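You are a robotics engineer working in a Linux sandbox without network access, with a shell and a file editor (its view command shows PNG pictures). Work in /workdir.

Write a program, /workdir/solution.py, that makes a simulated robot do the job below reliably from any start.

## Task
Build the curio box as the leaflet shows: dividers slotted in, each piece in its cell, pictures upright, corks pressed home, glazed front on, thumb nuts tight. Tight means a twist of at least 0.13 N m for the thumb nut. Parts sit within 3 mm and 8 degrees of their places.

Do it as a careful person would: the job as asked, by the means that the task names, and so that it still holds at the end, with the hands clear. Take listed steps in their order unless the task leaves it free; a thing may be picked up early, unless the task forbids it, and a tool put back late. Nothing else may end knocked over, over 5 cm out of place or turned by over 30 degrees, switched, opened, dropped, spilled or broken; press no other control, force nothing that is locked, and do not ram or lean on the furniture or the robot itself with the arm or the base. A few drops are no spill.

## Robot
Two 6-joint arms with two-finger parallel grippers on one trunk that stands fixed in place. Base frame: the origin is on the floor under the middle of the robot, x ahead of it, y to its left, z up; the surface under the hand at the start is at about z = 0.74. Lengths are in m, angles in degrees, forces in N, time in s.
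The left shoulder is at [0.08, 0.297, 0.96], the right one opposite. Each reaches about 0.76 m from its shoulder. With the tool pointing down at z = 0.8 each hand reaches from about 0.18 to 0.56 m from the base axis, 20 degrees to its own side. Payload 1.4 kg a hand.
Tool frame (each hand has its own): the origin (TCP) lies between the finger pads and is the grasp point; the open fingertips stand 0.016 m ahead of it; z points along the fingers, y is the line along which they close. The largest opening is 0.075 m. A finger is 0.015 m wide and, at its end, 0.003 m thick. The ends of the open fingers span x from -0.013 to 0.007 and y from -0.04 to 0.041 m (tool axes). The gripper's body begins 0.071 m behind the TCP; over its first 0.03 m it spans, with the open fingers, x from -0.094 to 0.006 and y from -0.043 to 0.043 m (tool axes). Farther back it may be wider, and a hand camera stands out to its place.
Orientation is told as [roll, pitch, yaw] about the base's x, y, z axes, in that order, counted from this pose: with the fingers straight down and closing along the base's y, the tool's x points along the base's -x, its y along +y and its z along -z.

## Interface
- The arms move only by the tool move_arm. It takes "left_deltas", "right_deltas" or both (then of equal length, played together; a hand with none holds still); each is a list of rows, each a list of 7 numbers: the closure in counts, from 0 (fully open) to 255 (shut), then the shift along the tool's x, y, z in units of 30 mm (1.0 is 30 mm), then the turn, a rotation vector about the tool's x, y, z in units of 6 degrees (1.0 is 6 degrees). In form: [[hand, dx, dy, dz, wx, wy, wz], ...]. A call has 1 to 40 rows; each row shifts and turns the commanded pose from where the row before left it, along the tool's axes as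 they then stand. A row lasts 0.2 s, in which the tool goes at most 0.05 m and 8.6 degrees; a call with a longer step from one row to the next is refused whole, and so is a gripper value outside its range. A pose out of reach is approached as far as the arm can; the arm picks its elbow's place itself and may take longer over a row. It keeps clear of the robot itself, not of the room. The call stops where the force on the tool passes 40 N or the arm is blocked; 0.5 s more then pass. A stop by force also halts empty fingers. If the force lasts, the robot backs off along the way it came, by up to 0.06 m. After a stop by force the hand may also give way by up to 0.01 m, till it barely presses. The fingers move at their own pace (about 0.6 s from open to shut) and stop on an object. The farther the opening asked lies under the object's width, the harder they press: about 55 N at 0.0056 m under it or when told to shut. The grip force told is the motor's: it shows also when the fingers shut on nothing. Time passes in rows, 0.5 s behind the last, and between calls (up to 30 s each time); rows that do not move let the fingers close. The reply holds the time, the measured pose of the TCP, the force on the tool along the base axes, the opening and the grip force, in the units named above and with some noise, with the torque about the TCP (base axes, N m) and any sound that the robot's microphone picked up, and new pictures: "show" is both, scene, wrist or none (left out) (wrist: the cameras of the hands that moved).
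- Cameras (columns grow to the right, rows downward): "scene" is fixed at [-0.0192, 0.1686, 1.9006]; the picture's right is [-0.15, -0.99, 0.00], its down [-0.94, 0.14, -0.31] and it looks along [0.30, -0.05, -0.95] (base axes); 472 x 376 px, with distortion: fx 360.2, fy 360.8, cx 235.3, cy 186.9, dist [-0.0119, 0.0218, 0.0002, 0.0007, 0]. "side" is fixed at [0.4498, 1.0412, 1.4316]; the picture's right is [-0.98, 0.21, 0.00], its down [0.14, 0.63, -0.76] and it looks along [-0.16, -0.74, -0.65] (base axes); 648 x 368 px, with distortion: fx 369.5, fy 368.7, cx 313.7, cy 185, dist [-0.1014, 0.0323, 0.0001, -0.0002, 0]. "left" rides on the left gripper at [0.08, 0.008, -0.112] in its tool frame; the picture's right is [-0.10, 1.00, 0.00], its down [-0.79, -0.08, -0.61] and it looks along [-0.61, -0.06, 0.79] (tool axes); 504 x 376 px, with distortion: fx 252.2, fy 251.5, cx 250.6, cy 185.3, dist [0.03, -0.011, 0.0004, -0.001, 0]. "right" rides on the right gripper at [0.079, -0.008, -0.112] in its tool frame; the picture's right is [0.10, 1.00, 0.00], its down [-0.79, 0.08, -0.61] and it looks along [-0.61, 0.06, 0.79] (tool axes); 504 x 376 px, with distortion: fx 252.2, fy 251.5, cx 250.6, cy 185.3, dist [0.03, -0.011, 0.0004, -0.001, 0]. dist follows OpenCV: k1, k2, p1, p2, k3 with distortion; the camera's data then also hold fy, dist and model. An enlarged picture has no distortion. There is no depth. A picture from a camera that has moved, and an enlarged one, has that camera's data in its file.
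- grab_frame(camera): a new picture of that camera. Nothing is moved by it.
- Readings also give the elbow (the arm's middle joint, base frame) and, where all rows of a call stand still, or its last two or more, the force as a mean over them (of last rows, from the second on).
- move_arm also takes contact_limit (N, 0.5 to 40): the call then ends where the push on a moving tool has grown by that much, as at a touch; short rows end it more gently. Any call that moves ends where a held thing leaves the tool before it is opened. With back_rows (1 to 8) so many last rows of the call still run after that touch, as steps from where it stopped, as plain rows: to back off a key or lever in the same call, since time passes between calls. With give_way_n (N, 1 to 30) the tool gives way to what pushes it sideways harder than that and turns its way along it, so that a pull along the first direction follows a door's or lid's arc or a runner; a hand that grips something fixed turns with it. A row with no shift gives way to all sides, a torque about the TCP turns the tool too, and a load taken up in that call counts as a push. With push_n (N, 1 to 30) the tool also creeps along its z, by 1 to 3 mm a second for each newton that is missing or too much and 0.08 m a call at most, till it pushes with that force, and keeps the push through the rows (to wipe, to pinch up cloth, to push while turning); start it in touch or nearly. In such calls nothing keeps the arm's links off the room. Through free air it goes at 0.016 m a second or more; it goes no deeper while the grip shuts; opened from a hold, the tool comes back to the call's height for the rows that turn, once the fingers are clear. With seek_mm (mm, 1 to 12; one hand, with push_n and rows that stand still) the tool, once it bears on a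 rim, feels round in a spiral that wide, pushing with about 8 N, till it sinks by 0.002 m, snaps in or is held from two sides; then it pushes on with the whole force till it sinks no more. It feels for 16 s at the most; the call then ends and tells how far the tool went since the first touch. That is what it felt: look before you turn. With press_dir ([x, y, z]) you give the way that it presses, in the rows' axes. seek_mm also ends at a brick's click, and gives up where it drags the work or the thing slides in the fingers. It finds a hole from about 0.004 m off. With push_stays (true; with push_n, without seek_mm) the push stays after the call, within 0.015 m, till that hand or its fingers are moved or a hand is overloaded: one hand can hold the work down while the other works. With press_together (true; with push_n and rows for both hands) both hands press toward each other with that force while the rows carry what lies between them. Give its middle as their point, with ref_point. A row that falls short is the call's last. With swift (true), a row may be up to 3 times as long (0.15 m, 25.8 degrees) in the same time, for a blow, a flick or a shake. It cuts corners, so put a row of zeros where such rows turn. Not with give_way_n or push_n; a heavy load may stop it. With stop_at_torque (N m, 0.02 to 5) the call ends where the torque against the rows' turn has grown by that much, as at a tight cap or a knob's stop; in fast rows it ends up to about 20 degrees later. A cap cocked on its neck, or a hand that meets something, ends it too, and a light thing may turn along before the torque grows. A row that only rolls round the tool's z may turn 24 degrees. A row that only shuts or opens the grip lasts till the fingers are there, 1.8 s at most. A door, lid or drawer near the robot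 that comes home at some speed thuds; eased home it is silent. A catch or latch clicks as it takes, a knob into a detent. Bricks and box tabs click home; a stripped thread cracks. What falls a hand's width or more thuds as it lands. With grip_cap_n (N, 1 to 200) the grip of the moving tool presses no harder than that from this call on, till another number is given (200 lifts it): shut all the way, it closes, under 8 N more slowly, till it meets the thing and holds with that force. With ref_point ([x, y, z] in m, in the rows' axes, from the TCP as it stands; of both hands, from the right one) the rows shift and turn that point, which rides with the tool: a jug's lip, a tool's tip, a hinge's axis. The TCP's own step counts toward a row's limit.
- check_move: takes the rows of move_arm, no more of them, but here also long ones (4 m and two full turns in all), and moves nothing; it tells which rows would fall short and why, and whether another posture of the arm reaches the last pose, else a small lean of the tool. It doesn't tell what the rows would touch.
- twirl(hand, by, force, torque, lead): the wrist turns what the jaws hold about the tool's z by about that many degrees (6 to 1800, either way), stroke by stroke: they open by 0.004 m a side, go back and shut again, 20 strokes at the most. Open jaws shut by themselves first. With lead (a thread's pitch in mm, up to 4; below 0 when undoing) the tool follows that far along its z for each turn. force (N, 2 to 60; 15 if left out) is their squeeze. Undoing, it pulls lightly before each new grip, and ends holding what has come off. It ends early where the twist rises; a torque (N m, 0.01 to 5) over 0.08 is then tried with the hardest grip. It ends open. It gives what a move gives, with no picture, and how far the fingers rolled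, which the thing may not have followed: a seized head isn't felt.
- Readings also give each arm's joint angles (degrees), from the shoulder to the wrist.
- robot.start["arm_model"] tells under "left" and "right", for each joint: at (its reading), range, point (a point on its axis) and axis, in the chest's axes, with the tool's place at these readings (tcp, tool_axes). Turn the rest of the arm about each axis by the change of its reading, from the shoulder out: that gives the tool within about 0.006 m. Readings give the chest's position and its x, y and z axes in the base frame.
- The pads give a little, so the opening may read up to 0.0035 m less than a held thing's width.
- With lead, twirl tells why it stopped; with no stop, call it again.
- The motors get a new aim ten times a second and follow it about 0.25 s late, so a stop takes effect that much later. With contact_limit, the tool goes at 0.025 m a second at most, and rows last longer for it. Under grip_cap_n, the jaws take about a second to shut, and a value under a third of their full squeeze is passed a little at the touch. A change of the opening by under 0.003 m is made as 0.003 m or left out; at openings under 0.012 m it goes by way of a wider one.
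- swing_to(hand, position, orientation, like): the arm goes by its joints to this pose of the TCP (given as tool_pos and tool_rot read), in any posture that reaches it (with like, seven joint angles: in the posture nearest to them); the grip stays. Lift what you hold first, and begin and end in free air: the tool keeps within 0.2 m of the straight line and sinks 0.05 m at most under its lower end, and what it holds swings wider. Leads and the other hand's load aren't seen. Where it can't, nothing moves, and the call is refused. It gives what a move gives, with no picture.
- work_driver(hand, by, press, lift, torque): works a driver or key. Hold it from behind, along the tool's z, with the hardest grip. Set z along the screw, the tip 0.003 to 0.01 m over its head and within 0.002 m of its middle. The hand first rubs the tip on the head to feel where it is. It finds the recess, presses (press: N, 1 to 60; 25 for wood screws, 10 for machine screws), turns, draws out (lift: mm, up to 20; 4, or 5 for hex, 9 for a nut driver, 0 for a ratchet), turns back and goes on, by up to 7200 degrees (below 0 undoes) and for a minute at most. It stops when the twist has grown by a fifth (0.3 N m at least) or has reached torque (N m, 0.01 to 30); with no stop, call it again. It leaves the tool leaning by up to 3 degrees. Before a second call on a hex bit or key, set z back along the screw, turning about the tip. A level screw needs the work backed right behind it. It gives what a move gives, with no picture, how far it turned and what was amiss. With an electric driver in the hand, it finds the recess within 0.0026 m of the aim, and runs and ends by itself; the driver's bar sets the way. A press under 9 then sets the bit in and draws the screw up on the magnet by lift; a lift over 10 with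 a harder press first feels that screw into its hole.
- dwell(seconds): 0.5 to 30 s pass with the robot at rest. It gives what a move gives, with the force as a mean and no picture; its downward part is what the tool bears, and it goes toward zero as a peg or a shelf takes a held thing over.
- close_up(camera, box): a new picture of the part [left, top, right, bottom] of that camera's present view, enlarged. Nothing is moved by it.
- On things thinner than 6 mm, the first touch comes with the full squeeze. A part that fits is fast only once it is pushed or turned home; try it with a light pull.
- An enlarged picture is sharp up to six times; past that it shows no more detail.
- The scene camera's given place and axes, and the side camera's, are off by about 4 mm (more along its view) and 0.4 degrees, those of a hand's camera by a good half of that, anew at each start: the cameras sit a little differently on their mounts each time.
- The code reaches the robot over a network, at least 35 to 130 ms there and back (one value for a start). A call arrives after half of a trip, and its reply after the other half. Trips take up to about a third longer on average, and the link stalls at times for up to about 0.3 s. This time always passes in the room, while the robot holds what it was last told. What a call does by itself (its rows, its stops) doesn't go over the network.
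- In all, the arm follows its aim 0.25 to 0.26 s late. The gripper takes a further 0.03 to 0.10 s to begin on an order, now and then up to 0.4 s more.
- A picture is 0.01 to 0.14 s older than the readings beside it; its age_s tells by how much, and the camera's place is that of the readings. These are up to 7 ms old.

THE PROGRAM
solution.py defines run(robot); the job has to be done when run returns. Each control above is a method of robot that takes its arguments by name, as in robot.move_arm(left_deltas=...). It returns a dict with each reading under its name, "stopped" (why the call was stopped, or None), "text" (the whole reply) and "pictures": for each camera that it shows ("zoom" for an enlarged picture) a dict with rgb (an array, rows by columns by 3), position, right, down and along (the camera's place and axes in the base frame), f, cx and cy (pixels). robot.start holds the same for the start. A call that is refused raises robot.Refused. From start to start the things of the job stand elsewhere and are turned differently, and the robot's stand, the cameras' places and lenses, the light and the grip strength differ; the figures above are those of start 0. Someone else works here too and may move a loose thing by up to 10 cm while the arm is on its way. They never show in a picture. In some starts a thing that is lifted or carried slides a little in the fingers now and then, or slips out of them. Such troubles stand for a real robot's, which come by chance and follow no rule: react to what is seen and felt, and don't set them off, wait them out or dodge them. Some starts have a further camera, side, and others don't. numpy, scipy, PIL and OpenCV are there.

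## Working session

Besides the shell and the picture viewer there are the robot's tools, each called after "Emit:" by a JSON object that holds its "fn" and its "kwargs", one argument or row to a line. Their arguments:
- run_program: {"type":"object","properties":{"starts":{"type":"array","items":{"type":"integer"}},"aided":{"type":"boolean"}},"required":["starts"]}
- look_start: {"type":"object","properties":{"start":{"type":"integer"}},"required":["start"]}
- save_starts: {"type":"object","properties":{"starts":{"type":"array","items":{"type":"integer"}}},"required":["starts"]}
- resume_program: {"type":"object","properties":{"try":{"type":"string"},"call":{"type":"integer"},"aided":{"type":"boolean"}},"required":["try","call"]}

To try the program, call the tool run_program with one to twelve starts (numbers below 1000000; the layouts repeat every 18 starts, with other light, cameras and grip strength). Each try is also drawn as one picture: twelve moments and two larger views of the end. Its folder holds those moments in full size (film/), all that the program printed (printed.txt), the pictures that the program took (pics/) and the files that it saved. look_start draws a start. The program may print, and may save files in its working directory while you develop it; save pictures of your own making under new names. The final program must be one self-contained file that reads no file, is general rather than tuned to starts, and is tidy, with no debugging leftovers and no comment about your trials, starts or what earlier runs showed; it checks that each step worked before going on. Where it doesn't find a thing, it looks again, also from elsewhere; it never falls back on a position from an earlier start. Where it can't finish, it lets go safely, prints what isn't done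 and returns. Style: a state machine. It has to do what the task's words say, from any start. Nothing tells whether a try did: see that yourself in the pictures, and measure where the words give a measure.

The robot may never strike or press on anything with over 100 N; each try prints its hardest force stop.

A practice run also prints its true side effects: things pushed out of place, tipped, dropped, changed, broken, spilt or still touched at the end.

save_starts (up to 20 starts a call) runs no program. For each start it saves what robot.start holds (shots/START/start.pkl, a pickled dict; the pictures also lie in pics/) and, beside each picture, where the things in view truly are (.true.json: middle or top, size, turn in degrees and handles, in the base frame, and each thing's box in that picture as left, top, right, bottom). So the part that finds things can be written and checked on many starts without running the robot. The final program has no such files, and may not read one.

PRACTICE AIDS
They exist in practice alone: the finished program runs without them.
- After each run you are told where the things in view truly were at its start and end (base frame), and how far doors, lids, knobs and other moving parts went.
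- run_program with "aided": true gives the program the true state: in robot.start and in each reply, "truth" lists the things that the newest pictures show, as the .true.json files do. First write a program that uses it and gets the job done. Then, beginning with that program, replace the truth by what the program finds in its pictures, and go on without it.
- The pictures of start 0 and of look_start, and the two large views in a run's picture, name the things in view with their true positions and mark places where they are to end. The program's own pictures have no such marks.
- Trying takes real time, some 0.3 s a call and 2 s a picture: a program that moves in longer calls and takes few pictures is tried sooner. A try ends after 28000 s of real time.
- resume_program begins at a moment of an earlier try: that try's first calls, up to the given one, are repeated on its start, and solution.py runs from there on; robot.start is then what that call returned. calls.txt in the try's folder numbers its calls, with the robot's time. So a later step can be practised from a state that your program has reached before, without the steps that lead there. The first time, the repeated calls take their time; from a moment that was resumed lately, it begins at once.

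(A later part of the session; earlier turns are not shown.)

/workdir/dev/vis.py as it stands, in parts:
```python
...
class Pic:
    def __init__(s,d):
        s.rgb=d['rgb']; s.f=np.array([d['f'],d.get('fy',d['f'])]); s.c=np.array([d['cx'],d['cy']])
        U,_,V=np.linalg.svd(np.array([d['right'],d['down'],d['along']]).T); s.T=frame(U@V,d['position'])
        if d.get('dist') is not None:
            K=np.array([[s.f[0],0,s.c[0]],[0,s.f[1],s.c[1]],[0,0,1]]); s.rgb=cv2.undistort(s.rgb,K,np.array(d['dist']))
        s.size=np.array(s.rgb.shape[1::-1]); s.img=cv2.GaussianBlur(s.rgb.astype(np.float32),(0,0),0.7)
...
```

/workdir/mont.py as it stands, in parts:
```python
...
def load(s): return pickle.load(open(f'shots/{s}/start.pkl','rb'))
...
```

View /workdir/v/a.png

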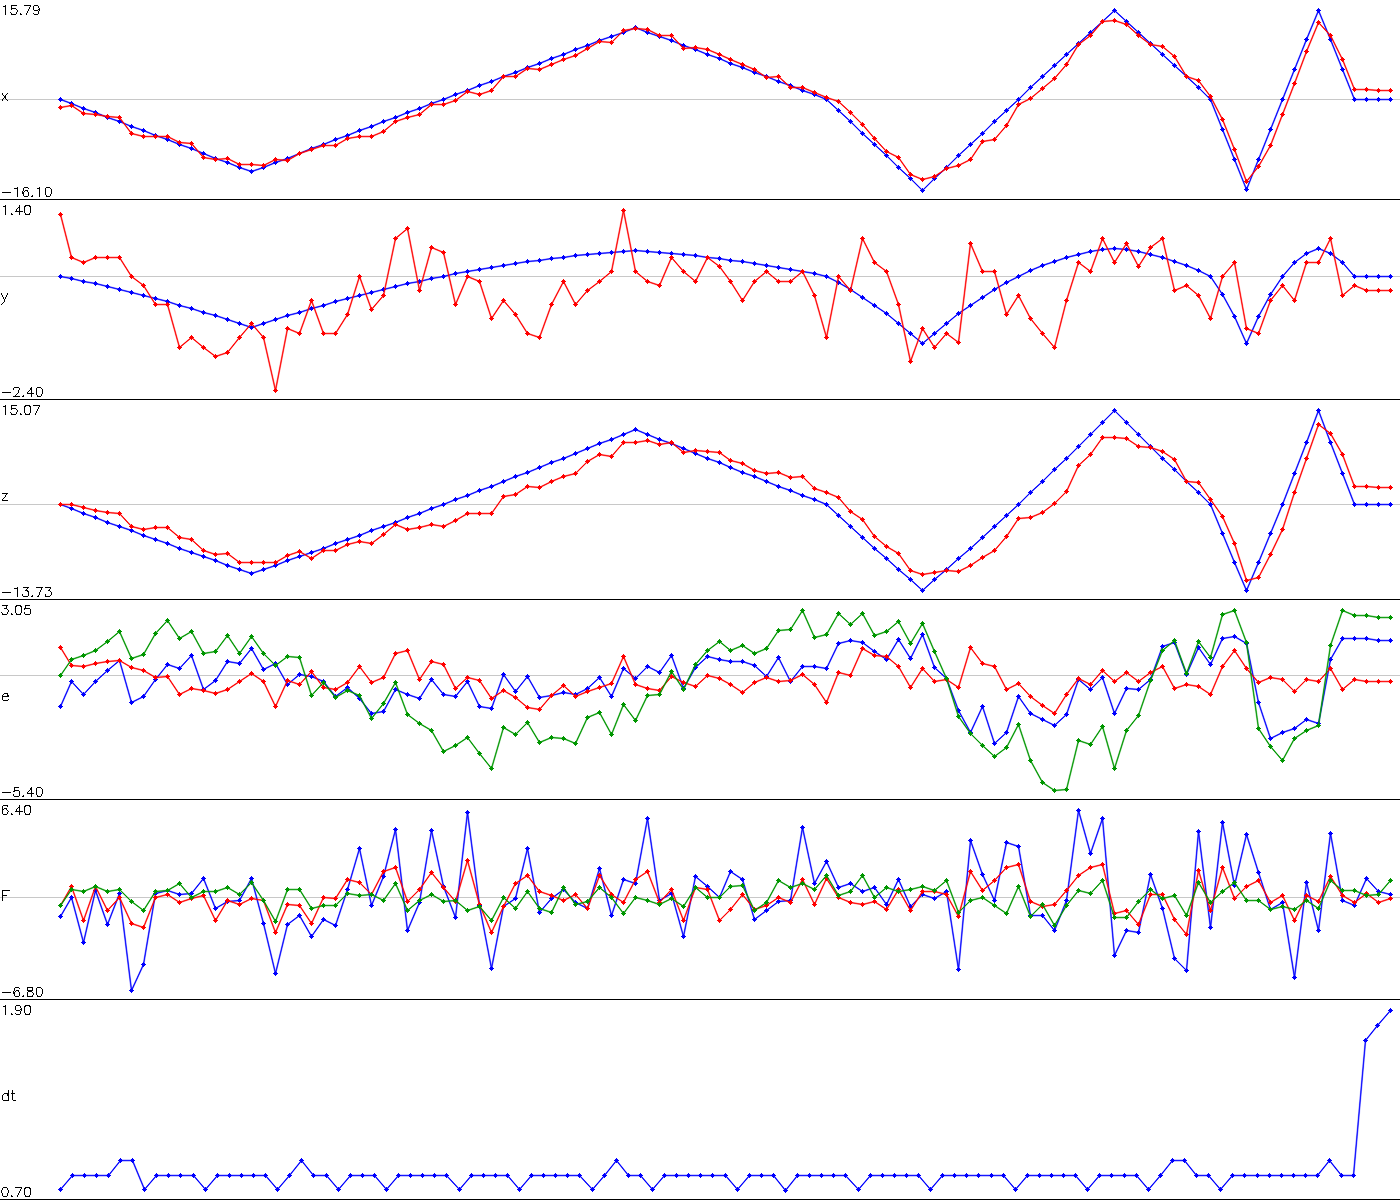

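```bash
cd /workdir; mkdir -p src; cat > src/p1_geometry.py <<'E'
"""Builds the curio box: dividers, jars, corks, reels, picture blocks, glazed front, thumb nuts.

The hand cameras are fitted to a model of the case, which gives the arms' true poses. Each part is
found, gripped, measured in the fingers, brought over its place, felt in and checked. The job runs
as a state machine (class Job). Lengths are in metres and angles in radians unless named otherwise.
"""
import itertools

import cv2
import numpy as np
from scipy.spatial import ConvexHull
from scipy.spatial.transform import Rotation

cv2.setNumThreads(1)

MM = 1e-3
DEG = np.pi / 180
TABLE_Z = 0.74
UP = np.array([0.0, 0.0, 1.0])


# ---------------------------------------------------------------------------------------------
# Poses (4 x 4 matrices)

def rot(vector):
    return cv2.Rodrigues(np.asarray(vector, float))[0]


def rotvec(R):
    return Rotation.from_matrix(R).as_rotvec()


def rot_x(a):
    return np.array([[1, 0, 0], [0, np.cos(a), -np.sin(a)], [0, np.sin(a), np.cos(a)]])


def rot_y(a):
    return np.array([[np.cos(a), 0, np.sin(a)], [0, 1, 0], [-np.sin(a), 0, np.cos(a)]])


def rot_z(a):
    return np.array([[np.cos(a), -np.sin(a), 0], [np.sin(a), np.cos(a), 0], [0, 0, 1]])


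def frame(R=None, p=(0, 0, 0)):
    T = np.eye(4)
    T[:3, 3] = p
    if R is not None:
        T[:3, :3] = R
    return T


def at(x=0.0, y=0.0, z=0.0, yaw=0.0):
    return frame(rot_z(yaw), (x, y, z))


def on_table(x, y, yaw=0.0):
    return at(x, y, TABLE_Z, yaw)


def inv(T):
    return frame(T[:3, :3].T, -T[:3, :3].T @ T[:3, 3])


def apply(T, points):
    return np.asarray(points, float) @ T[:3, :3].T + T[:3, 3]


def shifted(T, offset):
    return frame(T[:3, :3], T[:3, 3] + offset)


def raised(T, height):
    return shifted(T, UP * height)


def twist(six):
    return frame(rot(six[3:]), six[:3])


def untwist(T):
    return np.r_[T[:3, 3], rotvec(T[:3, :3])]


def blend(A, B, share):
    turn = rot(rotvec(A[:3, :3].T @ B[:3, :3]) * share)
    return frame(A[:3, :3] @ turn, A[:3, 3] + (B[:3, 3] - A[:3, 3]) * share)


def yaw_of(T):
    return np.arctan2(T[1, 0] - T[0, 1], T[0, 0] + T[1, 1])


def tilt_of(T):
    return np.arccos(np.clip(T[2, 2], -1, 1))


def wrap(angle, period=2 * np.pi):
    return (angle + period / 2) % period - period / 2


def norm(v):
    return np.linalg.norm(v, axis=-1)


def unit(v):
    return v / np.maximum(norm(v), 1e-12)[..., None]


def gap_xy(A, B):
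    return norm(A[:2, 3] - B[:2, 3])


# ---------------------------------------------------------------------------------------------
# Arm kinematics. Joints: azimuth, shoulder, elbow, wrist pitch, wrist yaw, roll.

SIDES = ("left", "right")
SHOULDER = {"left": np.array([0.06, 0.3, 0.96]), "right": np.array([0.06, -0.3, 0.96])}
LINKS = np.array([[0.02, 0, 0], [0, 0, 0.264], [0.245, 0, 0.06], [0.074, 0, 0]])
WRIST_TO_TCP = np.array([0.044, 0, 0.1663])
FLANGE = np.array([[0.0, 0, 1], [0, 1, 0], [-1, 0, 0]])
DOWN = np.diag([-1.0, 1, -1])
JOINT_LOW = np.array([-140, -88, 14, -88, -88, -118]) * DEG
JOINT_HIGH = np.array([140, 118, 175, 88, 88, 118]) * DEG


def pointing(yaw, lean, bank=0.0):
    """Tool axes: fingers down, leant toward the heading `yaw`, banked along the closing line."""
    return rot_z(yaw) @ rot_x(bank) @ rot_y(-lean) @ DOWN


def forward(side, q, flaws=np.zeros((5, 3))):
    """The TCP's pose and the places of the joints. `flaws` are errors of the base and the links."""
    R = rot_z(q[0])
    places = [SHOULDER[side] + flaws[0]]
    for link, flaw, pitch in zip(LINKS, flaws[1:], (0, q[1], q[2] - np.pi / 2, q[3])):
        R = R @ rot_y(pitch)
        places.append(places[-1] + R @ (link + flaw))
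    R = R @ rot_z(-q[4]) @ rot_x(q[5]) @ FLANGE
    return frame(R, places[-1] + R @ WRIST_TO_TCP), np.array(places)


def inverse(side, T):
    """Joint angles for a TCP pose; beyond the reach, the elbow's angle falls under its limit."""
    wrist = apply(T, -WRIST_TO_TCP) - SHOULDER[side]
    azimuth = np.arctan2(wrist[1], wrist[0])
    M = rot_z(-azimuth) @ T[:3, :3] @ FLANGE.T
    swing, pitch = -np.arcsin(np.clip(M[1, 0], -1, 1)), np.arctan2(-M[2, 0], M[0, 0])
    rest = (rot_y(pitch) @ rot_z(-swing)).T @ M
    out = np.hypot(wrist[0], wrist[1]) - LINKS[0, 0] - LINKS[3, 0] * np.cos(pitch)
    high = wrist[2] + LINKS[3, 0] * np.sin(pitch)
    upper, fore, span = LINKS[1, 2], norm(LINKS[2]), np.hypot(out, high)
    inner = np.arccos(np.clip((upper**2 + span**2 - fore**2) / (2 * upper * span), -1, 1))
    bend = np.arccos(np.clip((span**2 - upper**2 - fore**2) / (2 * upper * fore), -1, 1))
    shoulder = np.pi / 2 - np.arctan2(high, out) - inner
    elbow = bend + np.arctan2(LINKS[2, 2], LINKS[2, 0]) - 5 * max(span - upper - fore, 0)
    return np.array([azimuth, shoulder, elbow, pitch - shoulder - elbow + np.pi / 2, swing,
                     np.arctan2(rest[2, 1], rest[1, 1])])


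def slack(q):
    """How far the nearest joint is from its limit (the elbow counts less, as it nears its end fast)."""
    room = np.minimum(q - JOINT_LOW, JOINT_HIGH - q)
    room[2] = (room[2] - 6 * DEG) * 0.5
    return room.min()


def gravity_torques(side, q):
    tool, places = forward(side, q)
    centres = np.vstack([(places[1:4] + places[2:5]) / 2, places[4], places[4] + 0.075 * tool[:3, 2]])
    weights = 9.81 * np.array([1.47, 0.98, 0.47, 0.4, 0.65])
    outward = rot_z(q[0])[:, 0]
    return np.array([weights[i:] @ ((centres[i:] - places[i + 1]) @ outward) for i in range(3)])
E
cat > src/p2_vision.py <<'E'


# ---------------------------------------------------------------------------------------------
# Solids, pictures and the fitting of models to edges

UNKNOWN = (np.nan,) * 3


class Box:
    """An upright box with the colours of its top and its sides; `step` spaces its edge points."""

    def __init__(self, low, high, top, side, step=6 * MM):
        self.low, self.high = np.minimum(low, high) * MM, np.maximum(low, high) * MM
        self.top, self.side, self.step = top, side, step
        self.outline = None

    def hit(self, origin, rays):
        a, b = (self.low - origin) / rays, (self.high - origin) / rays
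        near = np.minimum(a, b)
        depth = near.max(1)
        return np.where((depth < np.maximum(a, b).min(1)) & (depth > 0), depth, np.inf), near.argmax(1) == 2

    def edges(self, eye):
        if self.outline is None:
            points, ways = [np.zeros((0, 3))], [np.zeros((0, 3))]
            for k in range(3):
                i, j = (k + 1) % 3, (k + 2) % 3
                count = int(round((self.high[k] - self.low[k]) / self.step))
                for a, b in itertools.product((self.low, self.high), repeat=2) if count > 1 else ():
                    line = np.empty((count, 3))
                    line[:, k] = self.low[k] + (self.high[k] - self.low[k]) * (np.arange(count) + 0.5) / count
                    line[:, i], line[:, j] = a[i], b[j]
                    points.append(line)
                    ways.append(np.tile(np.eye(3)[k], (count, 1)))
            self.outline = np.vstack(points), np.vstack(ways)
        return self.outline

    def distance(self, points):
        return norm(np.maximum(np.maximum(self.low - points, points - self.high), 0))


class Round:
    """An upright cylinder, tube (with `bore`) or cone (with `foot`, its lower radius)."""

    def __init__(self, x, y, radius, z0, z1, top, side, bore=0.0, foot=None, count=24):
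        self.centre = np.array([x, y]) * MM
        self.radius, self.z0, self.z1, self.bore = radius * MM, z0 * MM, z1 * MM, bore * MM
        self.foot = self.radius if foot is None else foot * MM
        self.top, self.side, self.count = top, side, count

    def hit(self, origin, rays):
        e = origin[:2] - self.centre
        a, b, c = (rays[:, :2] ** 2).sum(1), rays[:, :2] @ e, e @ e
        depth, on_top = np.full(len(rays), np.inf), np.zeros(len(rays), bool)
        for z, radius in ((self.z1, self.radius), (self.z0, self.foot)):
            t = (z - origin[2]) / rays[:, 2]
            square = a * t * t + 2 * b * t + c
            depth = np.where((t > 0) & (square < radius**2) & (square >= self.bore**2), np.minimum(t, depth), depth)
        cap = depth
        taper = (self.radius - self.foot) / (self.z1 - self.z0)
        walls = [(self.foot + taper * (origin[2] - self.z0), taper * rays[:, 2], -1)]
        for r, grow, sign in walls + [(self.bore, 0.0, 1)] * (self.bore > 0):
            A, B = a - grow**2, b - r * grow
            root = B * B - A * (c - r * r)
            t = (sign * np.sqrt(np.abs(root)) - B) / A
            z = origin[2] + t * rays[:, 2]
            depth = np.where((root > 0) & (t > 0) & (z > self.z0) & (z < self.z1), np.minimum(t, depth), depth)
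        return depth, depth == cap

    def edges(self, eye):
        angle = np.arange(self.count) * 2 * np.pi / max(self.count, 1)
        out = np.c_[np.cos(angle), np.sin(angle), 0 * angle]
        rims = [(self.radius, self.z1)] + [(self.bore, self.z1)] * (self.bore > 0)
        if self.z1 - self.z0 > 0.8 * MM:
            rims += [(self.foot, self.z0)] + [(self.bore, self.z0)] * (self.bore > 0)
        points = [out * r + [*self.centre, z] for r, z in rims]
        ways = [np.cross(UP, out)] * len(rims)
        if self.z1 - self.z0 > 7 * MM and self.count:
            e = eye[:2] - self.centre
            spread = np.arccos(min(1.0, self.radius / norm(e)))
            share = (np.arange(8)[:, None] + 0.5) / 8
            for a in np.arctan2(e[1], e[0]) + np.array([spread, -spread]):
                low, high = (np.array([*(self.centre + r * np.array([np.cos(a), np.sin(a)])), z])
                             for r, z in ((self.foot, self.z0), (self.radius, self.z1)))
                points.append(low + share * (high - low))
                ways.append(np.tile(unit(high - low), (8, 1)))
        return np.vstack(points), np.vstack(ways)

    def distance(self, points):
        across = np.maximum(norm(points[:, :2] - self.centre) - self.radius, 0)
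        return np.hypot(across, np.maximum(np.maximum(self.z0 - points[:, 2], points[:, 2] - self.z1), 0))


class Hull:
    """A convex body that only hides things or stands in the way."""
    top = side = UNKNOWN

    def __init__(self, corners, margin=0.0):
        planes = np.unique(ConvexHull(np.array(corners, float) * MM).equations.round(6), axis=0)
        self.normals, self.offsets = planes[:, :3], planes[:, 3] - margin * MM

    def hit(self, origin, rays):
        toward = rays @ self.normals.T
        t = -(self.normals @ origin + self.offsets) / np.where(toward == 0, 1e-12, toward)
        enter, leave = np.where(toward < 0, t, 0).max(1), np.where(toward < 0, np.inf, t).min(1)
        return np.where(enter < leave, enter, np.inf), np.zeros(len(rays), bool)

    def distance(self, points):
        return np.maximum((points @ self.normals.T + self.offsets).max(1), 0)


class Picture:
    """An undistorted picture with its camera's pose."""

    def __init__(self, data):
        self.rgb = data["rgb"]
        self.focal = np.array([data["f"], data.get("fy", data["f"])], float)
        self.centre = np.array([data["cx"], data["cy"]], float)
        u, _, v = np.linalg.svd(np.array([data["right"], data["down"], data["along"]], float).T)
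        self.pose = frame(u @ v, data["position"])
        self.size = np.array(self.rgb.shape[1::-1])
        if data.get("dist") is not None:
            K = np.array([[self.focal[0], 0, self.centre[0]], [0, self.focal[1], self.centre[1]], [0, 0, 1]])
            self.rgb = cv2.undistort(self.rgb, K, np.array(data["dist"], float))
        self.smooth = cv2.GaussianBlur(self.rgb.astype(np.float32), (0, 0), 0.7)

    def local(self, points):
        return (points - self.pose[:3, 3]) @ self.pose[:3, :3]

    def pixels(self, points):
        X = self.local(points)
        return X[..., :2] / np.maximum(X[..., 2:], 1e-3) * self.focal + self.centre

    def rays(self, pixels):
        flat = (pixels - self.centre) / self.focal
        return np.concatenate([flat, np.ones_like(flat[..., :1])], -1) @ self.pose[:3, :3].T

    def inside(self, pixels, border=4):
        return ((pixels > border) & (pixels < self.size - 1 - border)).all(-1)

    def sample(self, pixels, image=None):
        pixels = pixels.astype(np.float32)
        return cv2.remap(self.smooth if image is None else image, pixels[..., 0], pixels[..., 1],
                         cv2.INTER_LINEAR, borderMode=cv2.BORDER_REPLICATE)


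def cast(bodies, origin, rays):
    """Colour, depth and body number that each ray meets first. A body is (pose, solids)."""
    depth, colour = np.full(len(rays), np.inf), np.full((len(rays), 3), np.nan)
    which = np.full(len(rays), -1)
    with np.errstate(divide="ignore", invalid="ignore"):
        for number, (pose, solids) in enumerate(bodies):
            start, ways = apply(inv(pose), origin), rays @ pose[:3, :3]
            for solid in solids:
                t, on_top = solid.hit(start, ways)
                nearer = t < depth
                if nearer.any():
                    depth[nearer], which[nearer] = t[nearer], number
                    colour[nearer] = np.where(on_top[nearer, None], solid.top, solid.side)
    return colour, depth, which


class Edges:
    """The edge points of a model that a picture should show, each with the change of colour across it."""

    def __init__(self, picture, pose, solids, scenery):
        eye = picture.pose[:3, 3]
        outlines = [solid.edges(apply(inv(pose), eye)) for solid in solids]
        points, ways = (np.vstack(part) for part in zip(*outlines))
        world = apply(pose, points)
        pixels, depth = picture.pixels(world), picture.local(world)[:, 2]
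        along = unit(picture.pixels(world + 1e-4 * ways @ pose[:3, :3].T) - pixels)
        index = np.flatnonzero((depth > 0.02) & picture.inside(pixels))
        normals, pixels = np.c_[-along[index, 1], along[index, 0]], pixels[index]
        probes = np.vstack([pixels + k * normals for k in (1.5, -1.5, 0.1, -0.1)])
        colour, seen, _ = cast([(pose, solids)] + scenery, eye, picture.rays(probes))
        colour, seen = colour.reshape(4, -1, 3), seen.reshape(4, -1)
        change = colour[0] - colour[1]
        keep = ((norm(change) > 45) & (seen[2:].min(0) > depth[index] - 1.5 * MM)
                & (norm(colour[:2] - colour[2:]).sum(0) < 1))
        self.picture, self.index, self.points, self.normals = picture, index[keep], points[index[keep]], normals[keep]
        self.change, self.contrast = unit(change[keep]), norm(change[keep])

    def strength(self, gradient, pick=slice(None)):
        """How strongly colour gradients (..., point, 3) run the expected way."""
        return np.maximum((gradient * self.change[pick]).sum(-1), 0) ** 3 / ((gradient**2).sum(-1) + 1e-3)

    def best_shift(self, pose, reach):
        """The shift in pixels, up to `reach`, that lays most points on fitting edges."""
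        step = max(2.0, reach / 18)
        image = cv2.GaussianBlur(self.picture.smooth, (0, 0), step * 0.6)
        pick = slice(None, None, 1 + len(self.points) // 250)
        grid = np.array(list(itertools.product(np.arange(-reach, reach + 0.1, step), repeat=2)))
        grid = grid[norm(grid) <= reach]
        pixels = self.picture.pixels(apply(pose, self.points[pick]))[None] + grid[:, None]
        half = self.normals[pick] * 0.5
        gradient = self.picture.sample(pixels + half, image) - self.picture.sample(pixels - half, image)
        score = np.tanh(self.strength(gradient, pick) * step**0.5 / (self.contrast[pick] * 0.12)).mean(1)
        return grid[np.argmax(score * (1 - 0.1 * (norm(grid) / reach) ** 2))]

    def measure(self, pose, reach):
        """Finds each point's edge within `reach` pixels along its normal."""
        pixels = self.picture.pixels(apply(pose, self.points))
        offsets = np.arange(-reach - 1, reach + 1.01, 0.5)
        line = pixels[None] + offsets[:, None, None] * self.normals
        aside = self.normals[:, ::-1] * [1, -1]
        profile = sum(self.picture.sample(line + k * aside) for k in (-1, 0, 1)) / 3
        power, offsets = self.strength(profile[2:] - profile[:-2]), offsets[1:-1]
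        peaks = power[1:-1] * (power[1:-1] >= power[:-2]) * (power[1:-1] > power[2:])
        liking = np.minimum(peaks, 0.3 * self.contrast) * np.exp(-0.5 * (offsets[1:-1, None] / reach) ** 2)
        j, i = liking.argmax(0), np.arange(len(pixels))
        a, b, c = power[j, i], power[j + 1, i], power[j + 2, i]
        fine = np.clip(0.25 * (a - c) / np.minimum(a - 2 * b + c, -1e-6), -0.5, 0.5)
        self.found = pixels + (offsets[j + 1] + fine)[:, None] * self.normals
        self.weight = np.clip(peaks[j, i] / (0.15 * self.contrast), 0, 1) * (peaks[j, i] > 4)

    def linearise(self, pose, axes):
        """Distances to the found edges, and their change with a twist in the frame `axes`."""
        picture, world = self.picture, apply(pose, self.points)
        X, scaled = picture.local(world), self.normals * picture.focal
        slope = np.c_[scaled, -(scaled * X[:, :2]).sum(1) / X[:, 2]] / X[:, 2:]
        slope = slope @ picture.pose[:3, :3].T @ axes[:3, :3]
        miss = ((self.found - picture.pixels(world)) * self.normals).sum(1)
        return miss, np.c_[slope, np.cross(apply(inv(axes), world), slope)]


class Fit:
    """Fits a model's pose to pictures. `sigma` tells how far it may shift and turn in the frame `axes`."""

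    def __init__(self, pictures, pose, solids, scenery, sigma, axes=None, reach=0, rounds=(6, 4, 3, 2, 2)):
        self.pose, self.score, self.count, self.information = pose, 0.0, 0, np.zeros((6, 6))
        self.views = []
        axes = pose if axes is None else axes
        prior = np.diag(np.asarray(sigma, float) ** -2)
        moved = np.zeros(6)
        if reach:
            moved = self.first_guess(Edges(pictures[0], pose, solids, scenery), axes, prior, reach)
        for number, width in enumerate(rounds):
            self.pose = axes @ twist(moved) @ inv(axes) @ pose
            if number in (0, 2):
                views = (Edges(picture, self.pose, solids, scenery) for picture in pictures)
                self.views = [view for view in views if len(view.points)]
                if sum(len(view.points) for view in self.views) < 10:
                    return
            for view in self.views:
                view.measure(self.pose, width)
            sure = np.concatenate([view.weight for view in self.views])
            for step in range(4):
                miss, slope = (np.concatenate(part) for part in
                               zip(*(view.linearise(self.pose, axes @ twist(moved)) for view in self.views)))
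                weight = sure / (1 + (miss / (0.3 * width / (1 + 0.5 * step) + 0.2)) ** 2) ** 2
                self.information = slope.T @ (slope * weight[:, None])
                change = np.linalg.solve(self.information + prior, slope.T @ (weight * miss) - prior @ moved)
                moved = untwist(twist(moved) @ twist(change))
                self.pose = axes @ twist(moved) @ inv(axes) @ pose
        self.count = len(miss)
        self.score = np.mean((sure > 0.3) & (np.abs(miss) < 1.2))

    def first_guess(self, view, axes, prior, reach):
        if len(view.points) < 10:
            return np.zeros(6)
        view.found = view.picture.pixels(apply(self.pose, view.points)) + view.best_shift(self.pose, reach)
        moved = np.zeros(6)
        for _ in range(3):
            miss, slope = view.linearise(axes @ twist(moved) @ inv(axes) @ self.pose, axes @ twist(moved))
            change = np.linalg.solve(slope.T @ slope + 10 * prior, slope.T @ miss - 10 * prior @ moved)
            moved = untwist(twist(moved) @ twist(change))
        return moved
E
cat > dev/t8.py <<'E'
import pickle,numpy as np
for s in range(3):
    d=pickle.load(open(f'/workdir/shots/{s}/start.pkl','rb'))
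    print(d['pictures']['left']['dist'],d['pictures']['left']['cx'],d['pictures']['right']['cy'],d['pictures']['right']['fy'])
E
python3 dev/t8.py; cat runs/005_start9/pics/0{10,11,12,13}*.json
```

```text
[ 0.03   -0.011   0.0004 -0.001   0.    ] 250.6 185.3 251.5
[ 0.03   -0.011   0.0004 -0.001   0.    ] 250.6 185.3 251.5
[ 0.03   -0.011   0.0004 -0.001   0.    ] 250.6 185.3 251.5
{"position": [0.4051, -0.0793, 0.9414], "right": [-0.8643, 0.503, 0.0067], "down": [0.3165, 0.5335, 0.7844], "along": [0.3909, 0.6801, -0.6202], "f": 252.2, "cx": 250.6, "cy": 185.3, "fy": 251.5, "dist": [0.03, -0.011, 0.0004, -0.001, 0], "model": "radial", "age_s": 0.035}{"position": [0.4051, -0.0792, 0.9415], "right": [-0.8643, 0.5029, 0.0066], "down": [0.3164, 0.5336, 0.7844], "along": [0.3909, 0.68, -0.6202], "f": 406.2, "cx": 262.6, "cy": 273.7, "age_s": 0.039}cat: 'runs/005_start9/pics/010*.json': No such file or directory
cat: 'runs/005_start9/pics/011*.json': No such file or directory
```

```bash
cd /workdir; ls; ls dev src runs; cat src/p1_geometry.py
```

```text
dev
mont.py
pics
runs
shots
solution.py
src
start0
v
dev:
__pycache__
ak.py
base.py
casem.py
kin.py
kin_obs.pkl
plot.py
sheet.py
t1.py
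t2.py
t3.py
t4.py
t5.py
t6.py
t7.py
t8.py
vis.py

runs:
002_start9
003_start11
004_start11
005_start10
005_start4
005_start9
006_start9

src:
p1_geometry.py
p2_vision.py
"""Builds the curio box: dividers, jars, corks, reels, picture blocks, glazed front, thumb nuts.

The hand cameras are fitted to a model of the case, which gives the arms' true poses. Each part is
found, gripped, measured in the fingers, brought over its place, felt in and checked. The job runs
as a state machine (class Job). Lengths are in metres and angles in radians unless named otherwise.
"""
import itertools

import cv2
import numpy as np
from scipy.spatial import ConvexHull
from scipy.spatial.transform import Rotation

cv2.setNumThreads(1)

MM = 1e-3
DEG = np.pi / 180
TABLE_Z = 0.74
UP = np.array([0.0, 0.0, 1.0])


# ---------------------------------------------------------------------------------------------
# Poses (4 x 4 matrices)

def rot(vector):
    return cv2.Rodrigues(np.asarray(vector, float))[0]


def rotvec(R):
    return Rotation.from_matrix(R).as_rotvec()


def rot_x(a):
    return np.array([[1, 0, 0], [0, np.cos(a), -np.sin(a)], [0, np.sin(a), np.cos(a)]])


def rot_y(a):
    return np.array([[np.cos(a), 0, np.sin(a)], [0, 1, 0], [-np.sin(a), 0, np.cos(a)]])


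def rot_z(a):
    return np.array([[np.cos(a), -np.sin(a), 0], [np.sin(a), np.cos(a), 0], [0, 0, 1]])


def frame(R=None, p=(0, 0, 0)):
    T = np.eye(4)
    T[:3, 3] = p
    if R is not None:
        T[:3, :3] = R
    return T


def at(x=0.0, y=0.0, z=0.0, yaw=0.0):
    return frame(rot_z(yaw), (x, y, z))


def on_table(x, y, yaw=0.0):
    return at(x, y, TABLE_Z, yaw)


def inv(T):
    return frame(T[:3, :3].T, -T[:3, :3].T @ T[:3, 3])


def apply(T, points):
    return np.asarray(points, float) @ T[:3, :3].T + T[:3, 3]


def shifted(T, offset):
    return frame(T[:3, :3], T[:3, 3] + offset)


def raised(T, height):
    return shifted(T, UP * height)


def twist(six):
    return frame(rot(six[3:]), six[:3])


def untwist(T):
    return np.r_[T[:3, 3], rotvec(T[:3, :3])]


def blend(A, B, share):
    turn = rot(rotvec(A[:3, :3].T @ B[:3, :3]) * share)
    return frame(A[:3, :3] @ turn, A[:3, 3] + (B[:3, 3] - A[:3, 3]) * share)


def yaw_of(T):
    return np.arctan2(T[1, 0] - T[0, 1], T[0, 0] + T[1, 1])


def tilt_of(T):
    return np.arccos(np.clip(T[2, 2], -1, 1))


def wrap(angle, period=2 * np.pi):
    return (angle + period / 2) % period - period / 2


def norm(v):
    return np.linalg.norm(v, axis=-1)


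def unit(v):
    return v / np.maximum(norm(v), 1e-12)[..., None]


def gap_xy(A, B):
    return norm(A[:2, 3] - B[:2, 3])


# ---------------------------------------------------------------------------------------------
# Arm kinematics. Joints: azimuth, shoulder, elbow, wrist pitch, wrist yaw, roll.

SIDES = ("left", "right")
SHOULDER = {"left": np.array([0.06, 0.3, 0.96]), "right": np.array([0.06, -0.3, 0.96])}
LINKS = np.array([[0.02, 0, 0], [0, 0, 0.264], [0.245, 0, 0.06], [0.074, 0, 0]])
WRIST_TO_TCP = np.array([0.044, 0, 0.1663])
FLANGE = np.array([[0.0, 0, 1], [0, 1, 0], [-1, 0, 0]])
DOWN = np.diag([-1.0, 1, -1])
JOINT_LOW = np.array([-140, -88, 14, -88, -88, -118]) * DEG
JOINT_HIGH = np.array([140, 118, 175, 88, 88, 118]) * DEG


def pointing(yaw, lean, bank=0.0):
    """Tool axes: fingers down, leant toward the heading `yaw`, banked along the closing line."""
    return rot_z(yaw) @ rot_x(bank) @ rot_y(-lean) @ DOWN


def forward(side, q, flaws=np.zeros((5, 3))):
    """The TCP's pose and the places of the joints. `flaws` are errors of the base and the links."""
    R = rot_z(q[0])
    places = [SHOULDER[side] + flaws[0]]
    for link, flaw, pitch in zip(LINKS, flaws[1:], (0, q[1], q[2] - np.pi / 2, q[3])):
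        R = R @ rot_y(pitch)
        places.append(places[-1] + R @ (link + flaw))
    R = R @ rot_z(-q[4]) @ rot_x(q[5]) @ FLANGE
    return frame(R, places[-1] + R @ WRIST_TO_TCP), np.array(places)


def inverse(side, T):
    """Joint angles for a TCP pose; beyond the reach, the elbow's angle falls under its limit."""
    wrist = apply(T, -WRIST_TO_TCP) - SHOULDER[side]
    azimuth = np.arctan2(wrist[1], wrist[0])
    M = rot_z(-azimuth) @ T[:3, :3] @ FLANGE.T
    swing, pitch = -np.arcsin(np.clip(M[1, 0], -1, 1)), np.arctan2(-M[2, 0], M[0, 0])
    rest = (rot_y(pitch) @ rot_z(-swing)).T @ M
    out = np.hypot(wrist[0], wrist[1]) - LINKS[0, 0] - LINKS[3, 0] * np.cos(pitch)
    high = wrist[2] + LINKS[3, 0] * np.sin(pitch)
    upper, fore, span = LINKS[1, 2], norm(LINKS[2]), np.hypot(out, high)
    inner = np.arccos(np.clip((upper**2 + span**2 - fore**2) / (2 * upper * span), -1, 1))
    bend = np.arccos(np.clip((span**2 - upper**2 - fore**2) / (2 * upper * fore), -1, 1))
    shoulder = np.pi / 2 - np.arctan2(high, out) - inner
    elbow = bend + np.arctan2(LINKS[2, 2], LINKS[2, 0]) - 5 * max(span - upper - fore, 0)
    return np.array([azimuth, shoulder, elbow, pitch - shoulder - elbow + np.pi / 2, swing,
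                     np.arctan2(rest[2, 1], rest[1, 1])])


def slack(q):
    """How far the nearest joint is from its limit (the elbow counts less, as it nears its end fast)."""
    room = np.minimum(q - JOINT_LOW, JOINT_HIGH - q)
    room[2] = (room[2] - 6 * DEG) * 0.5
    return room.min()


def gravity_torques(side, q):
    tool, places = forward(side, q)
    centres = np.vstack([(places[1:4] + places[2:5]) / 2, places[4], places[4] + 0.075 * tool[:3, 2]])
    weights = 9.81 * np.array([1.47, 0.98, 0.47, 0.4, 0.65])
    outward = rot_z(q[0])[:, 0]
    return np.array([weights[i:] @ ((centres[i:] - places[i + 1]) @ outward) for i in range(3)])
```

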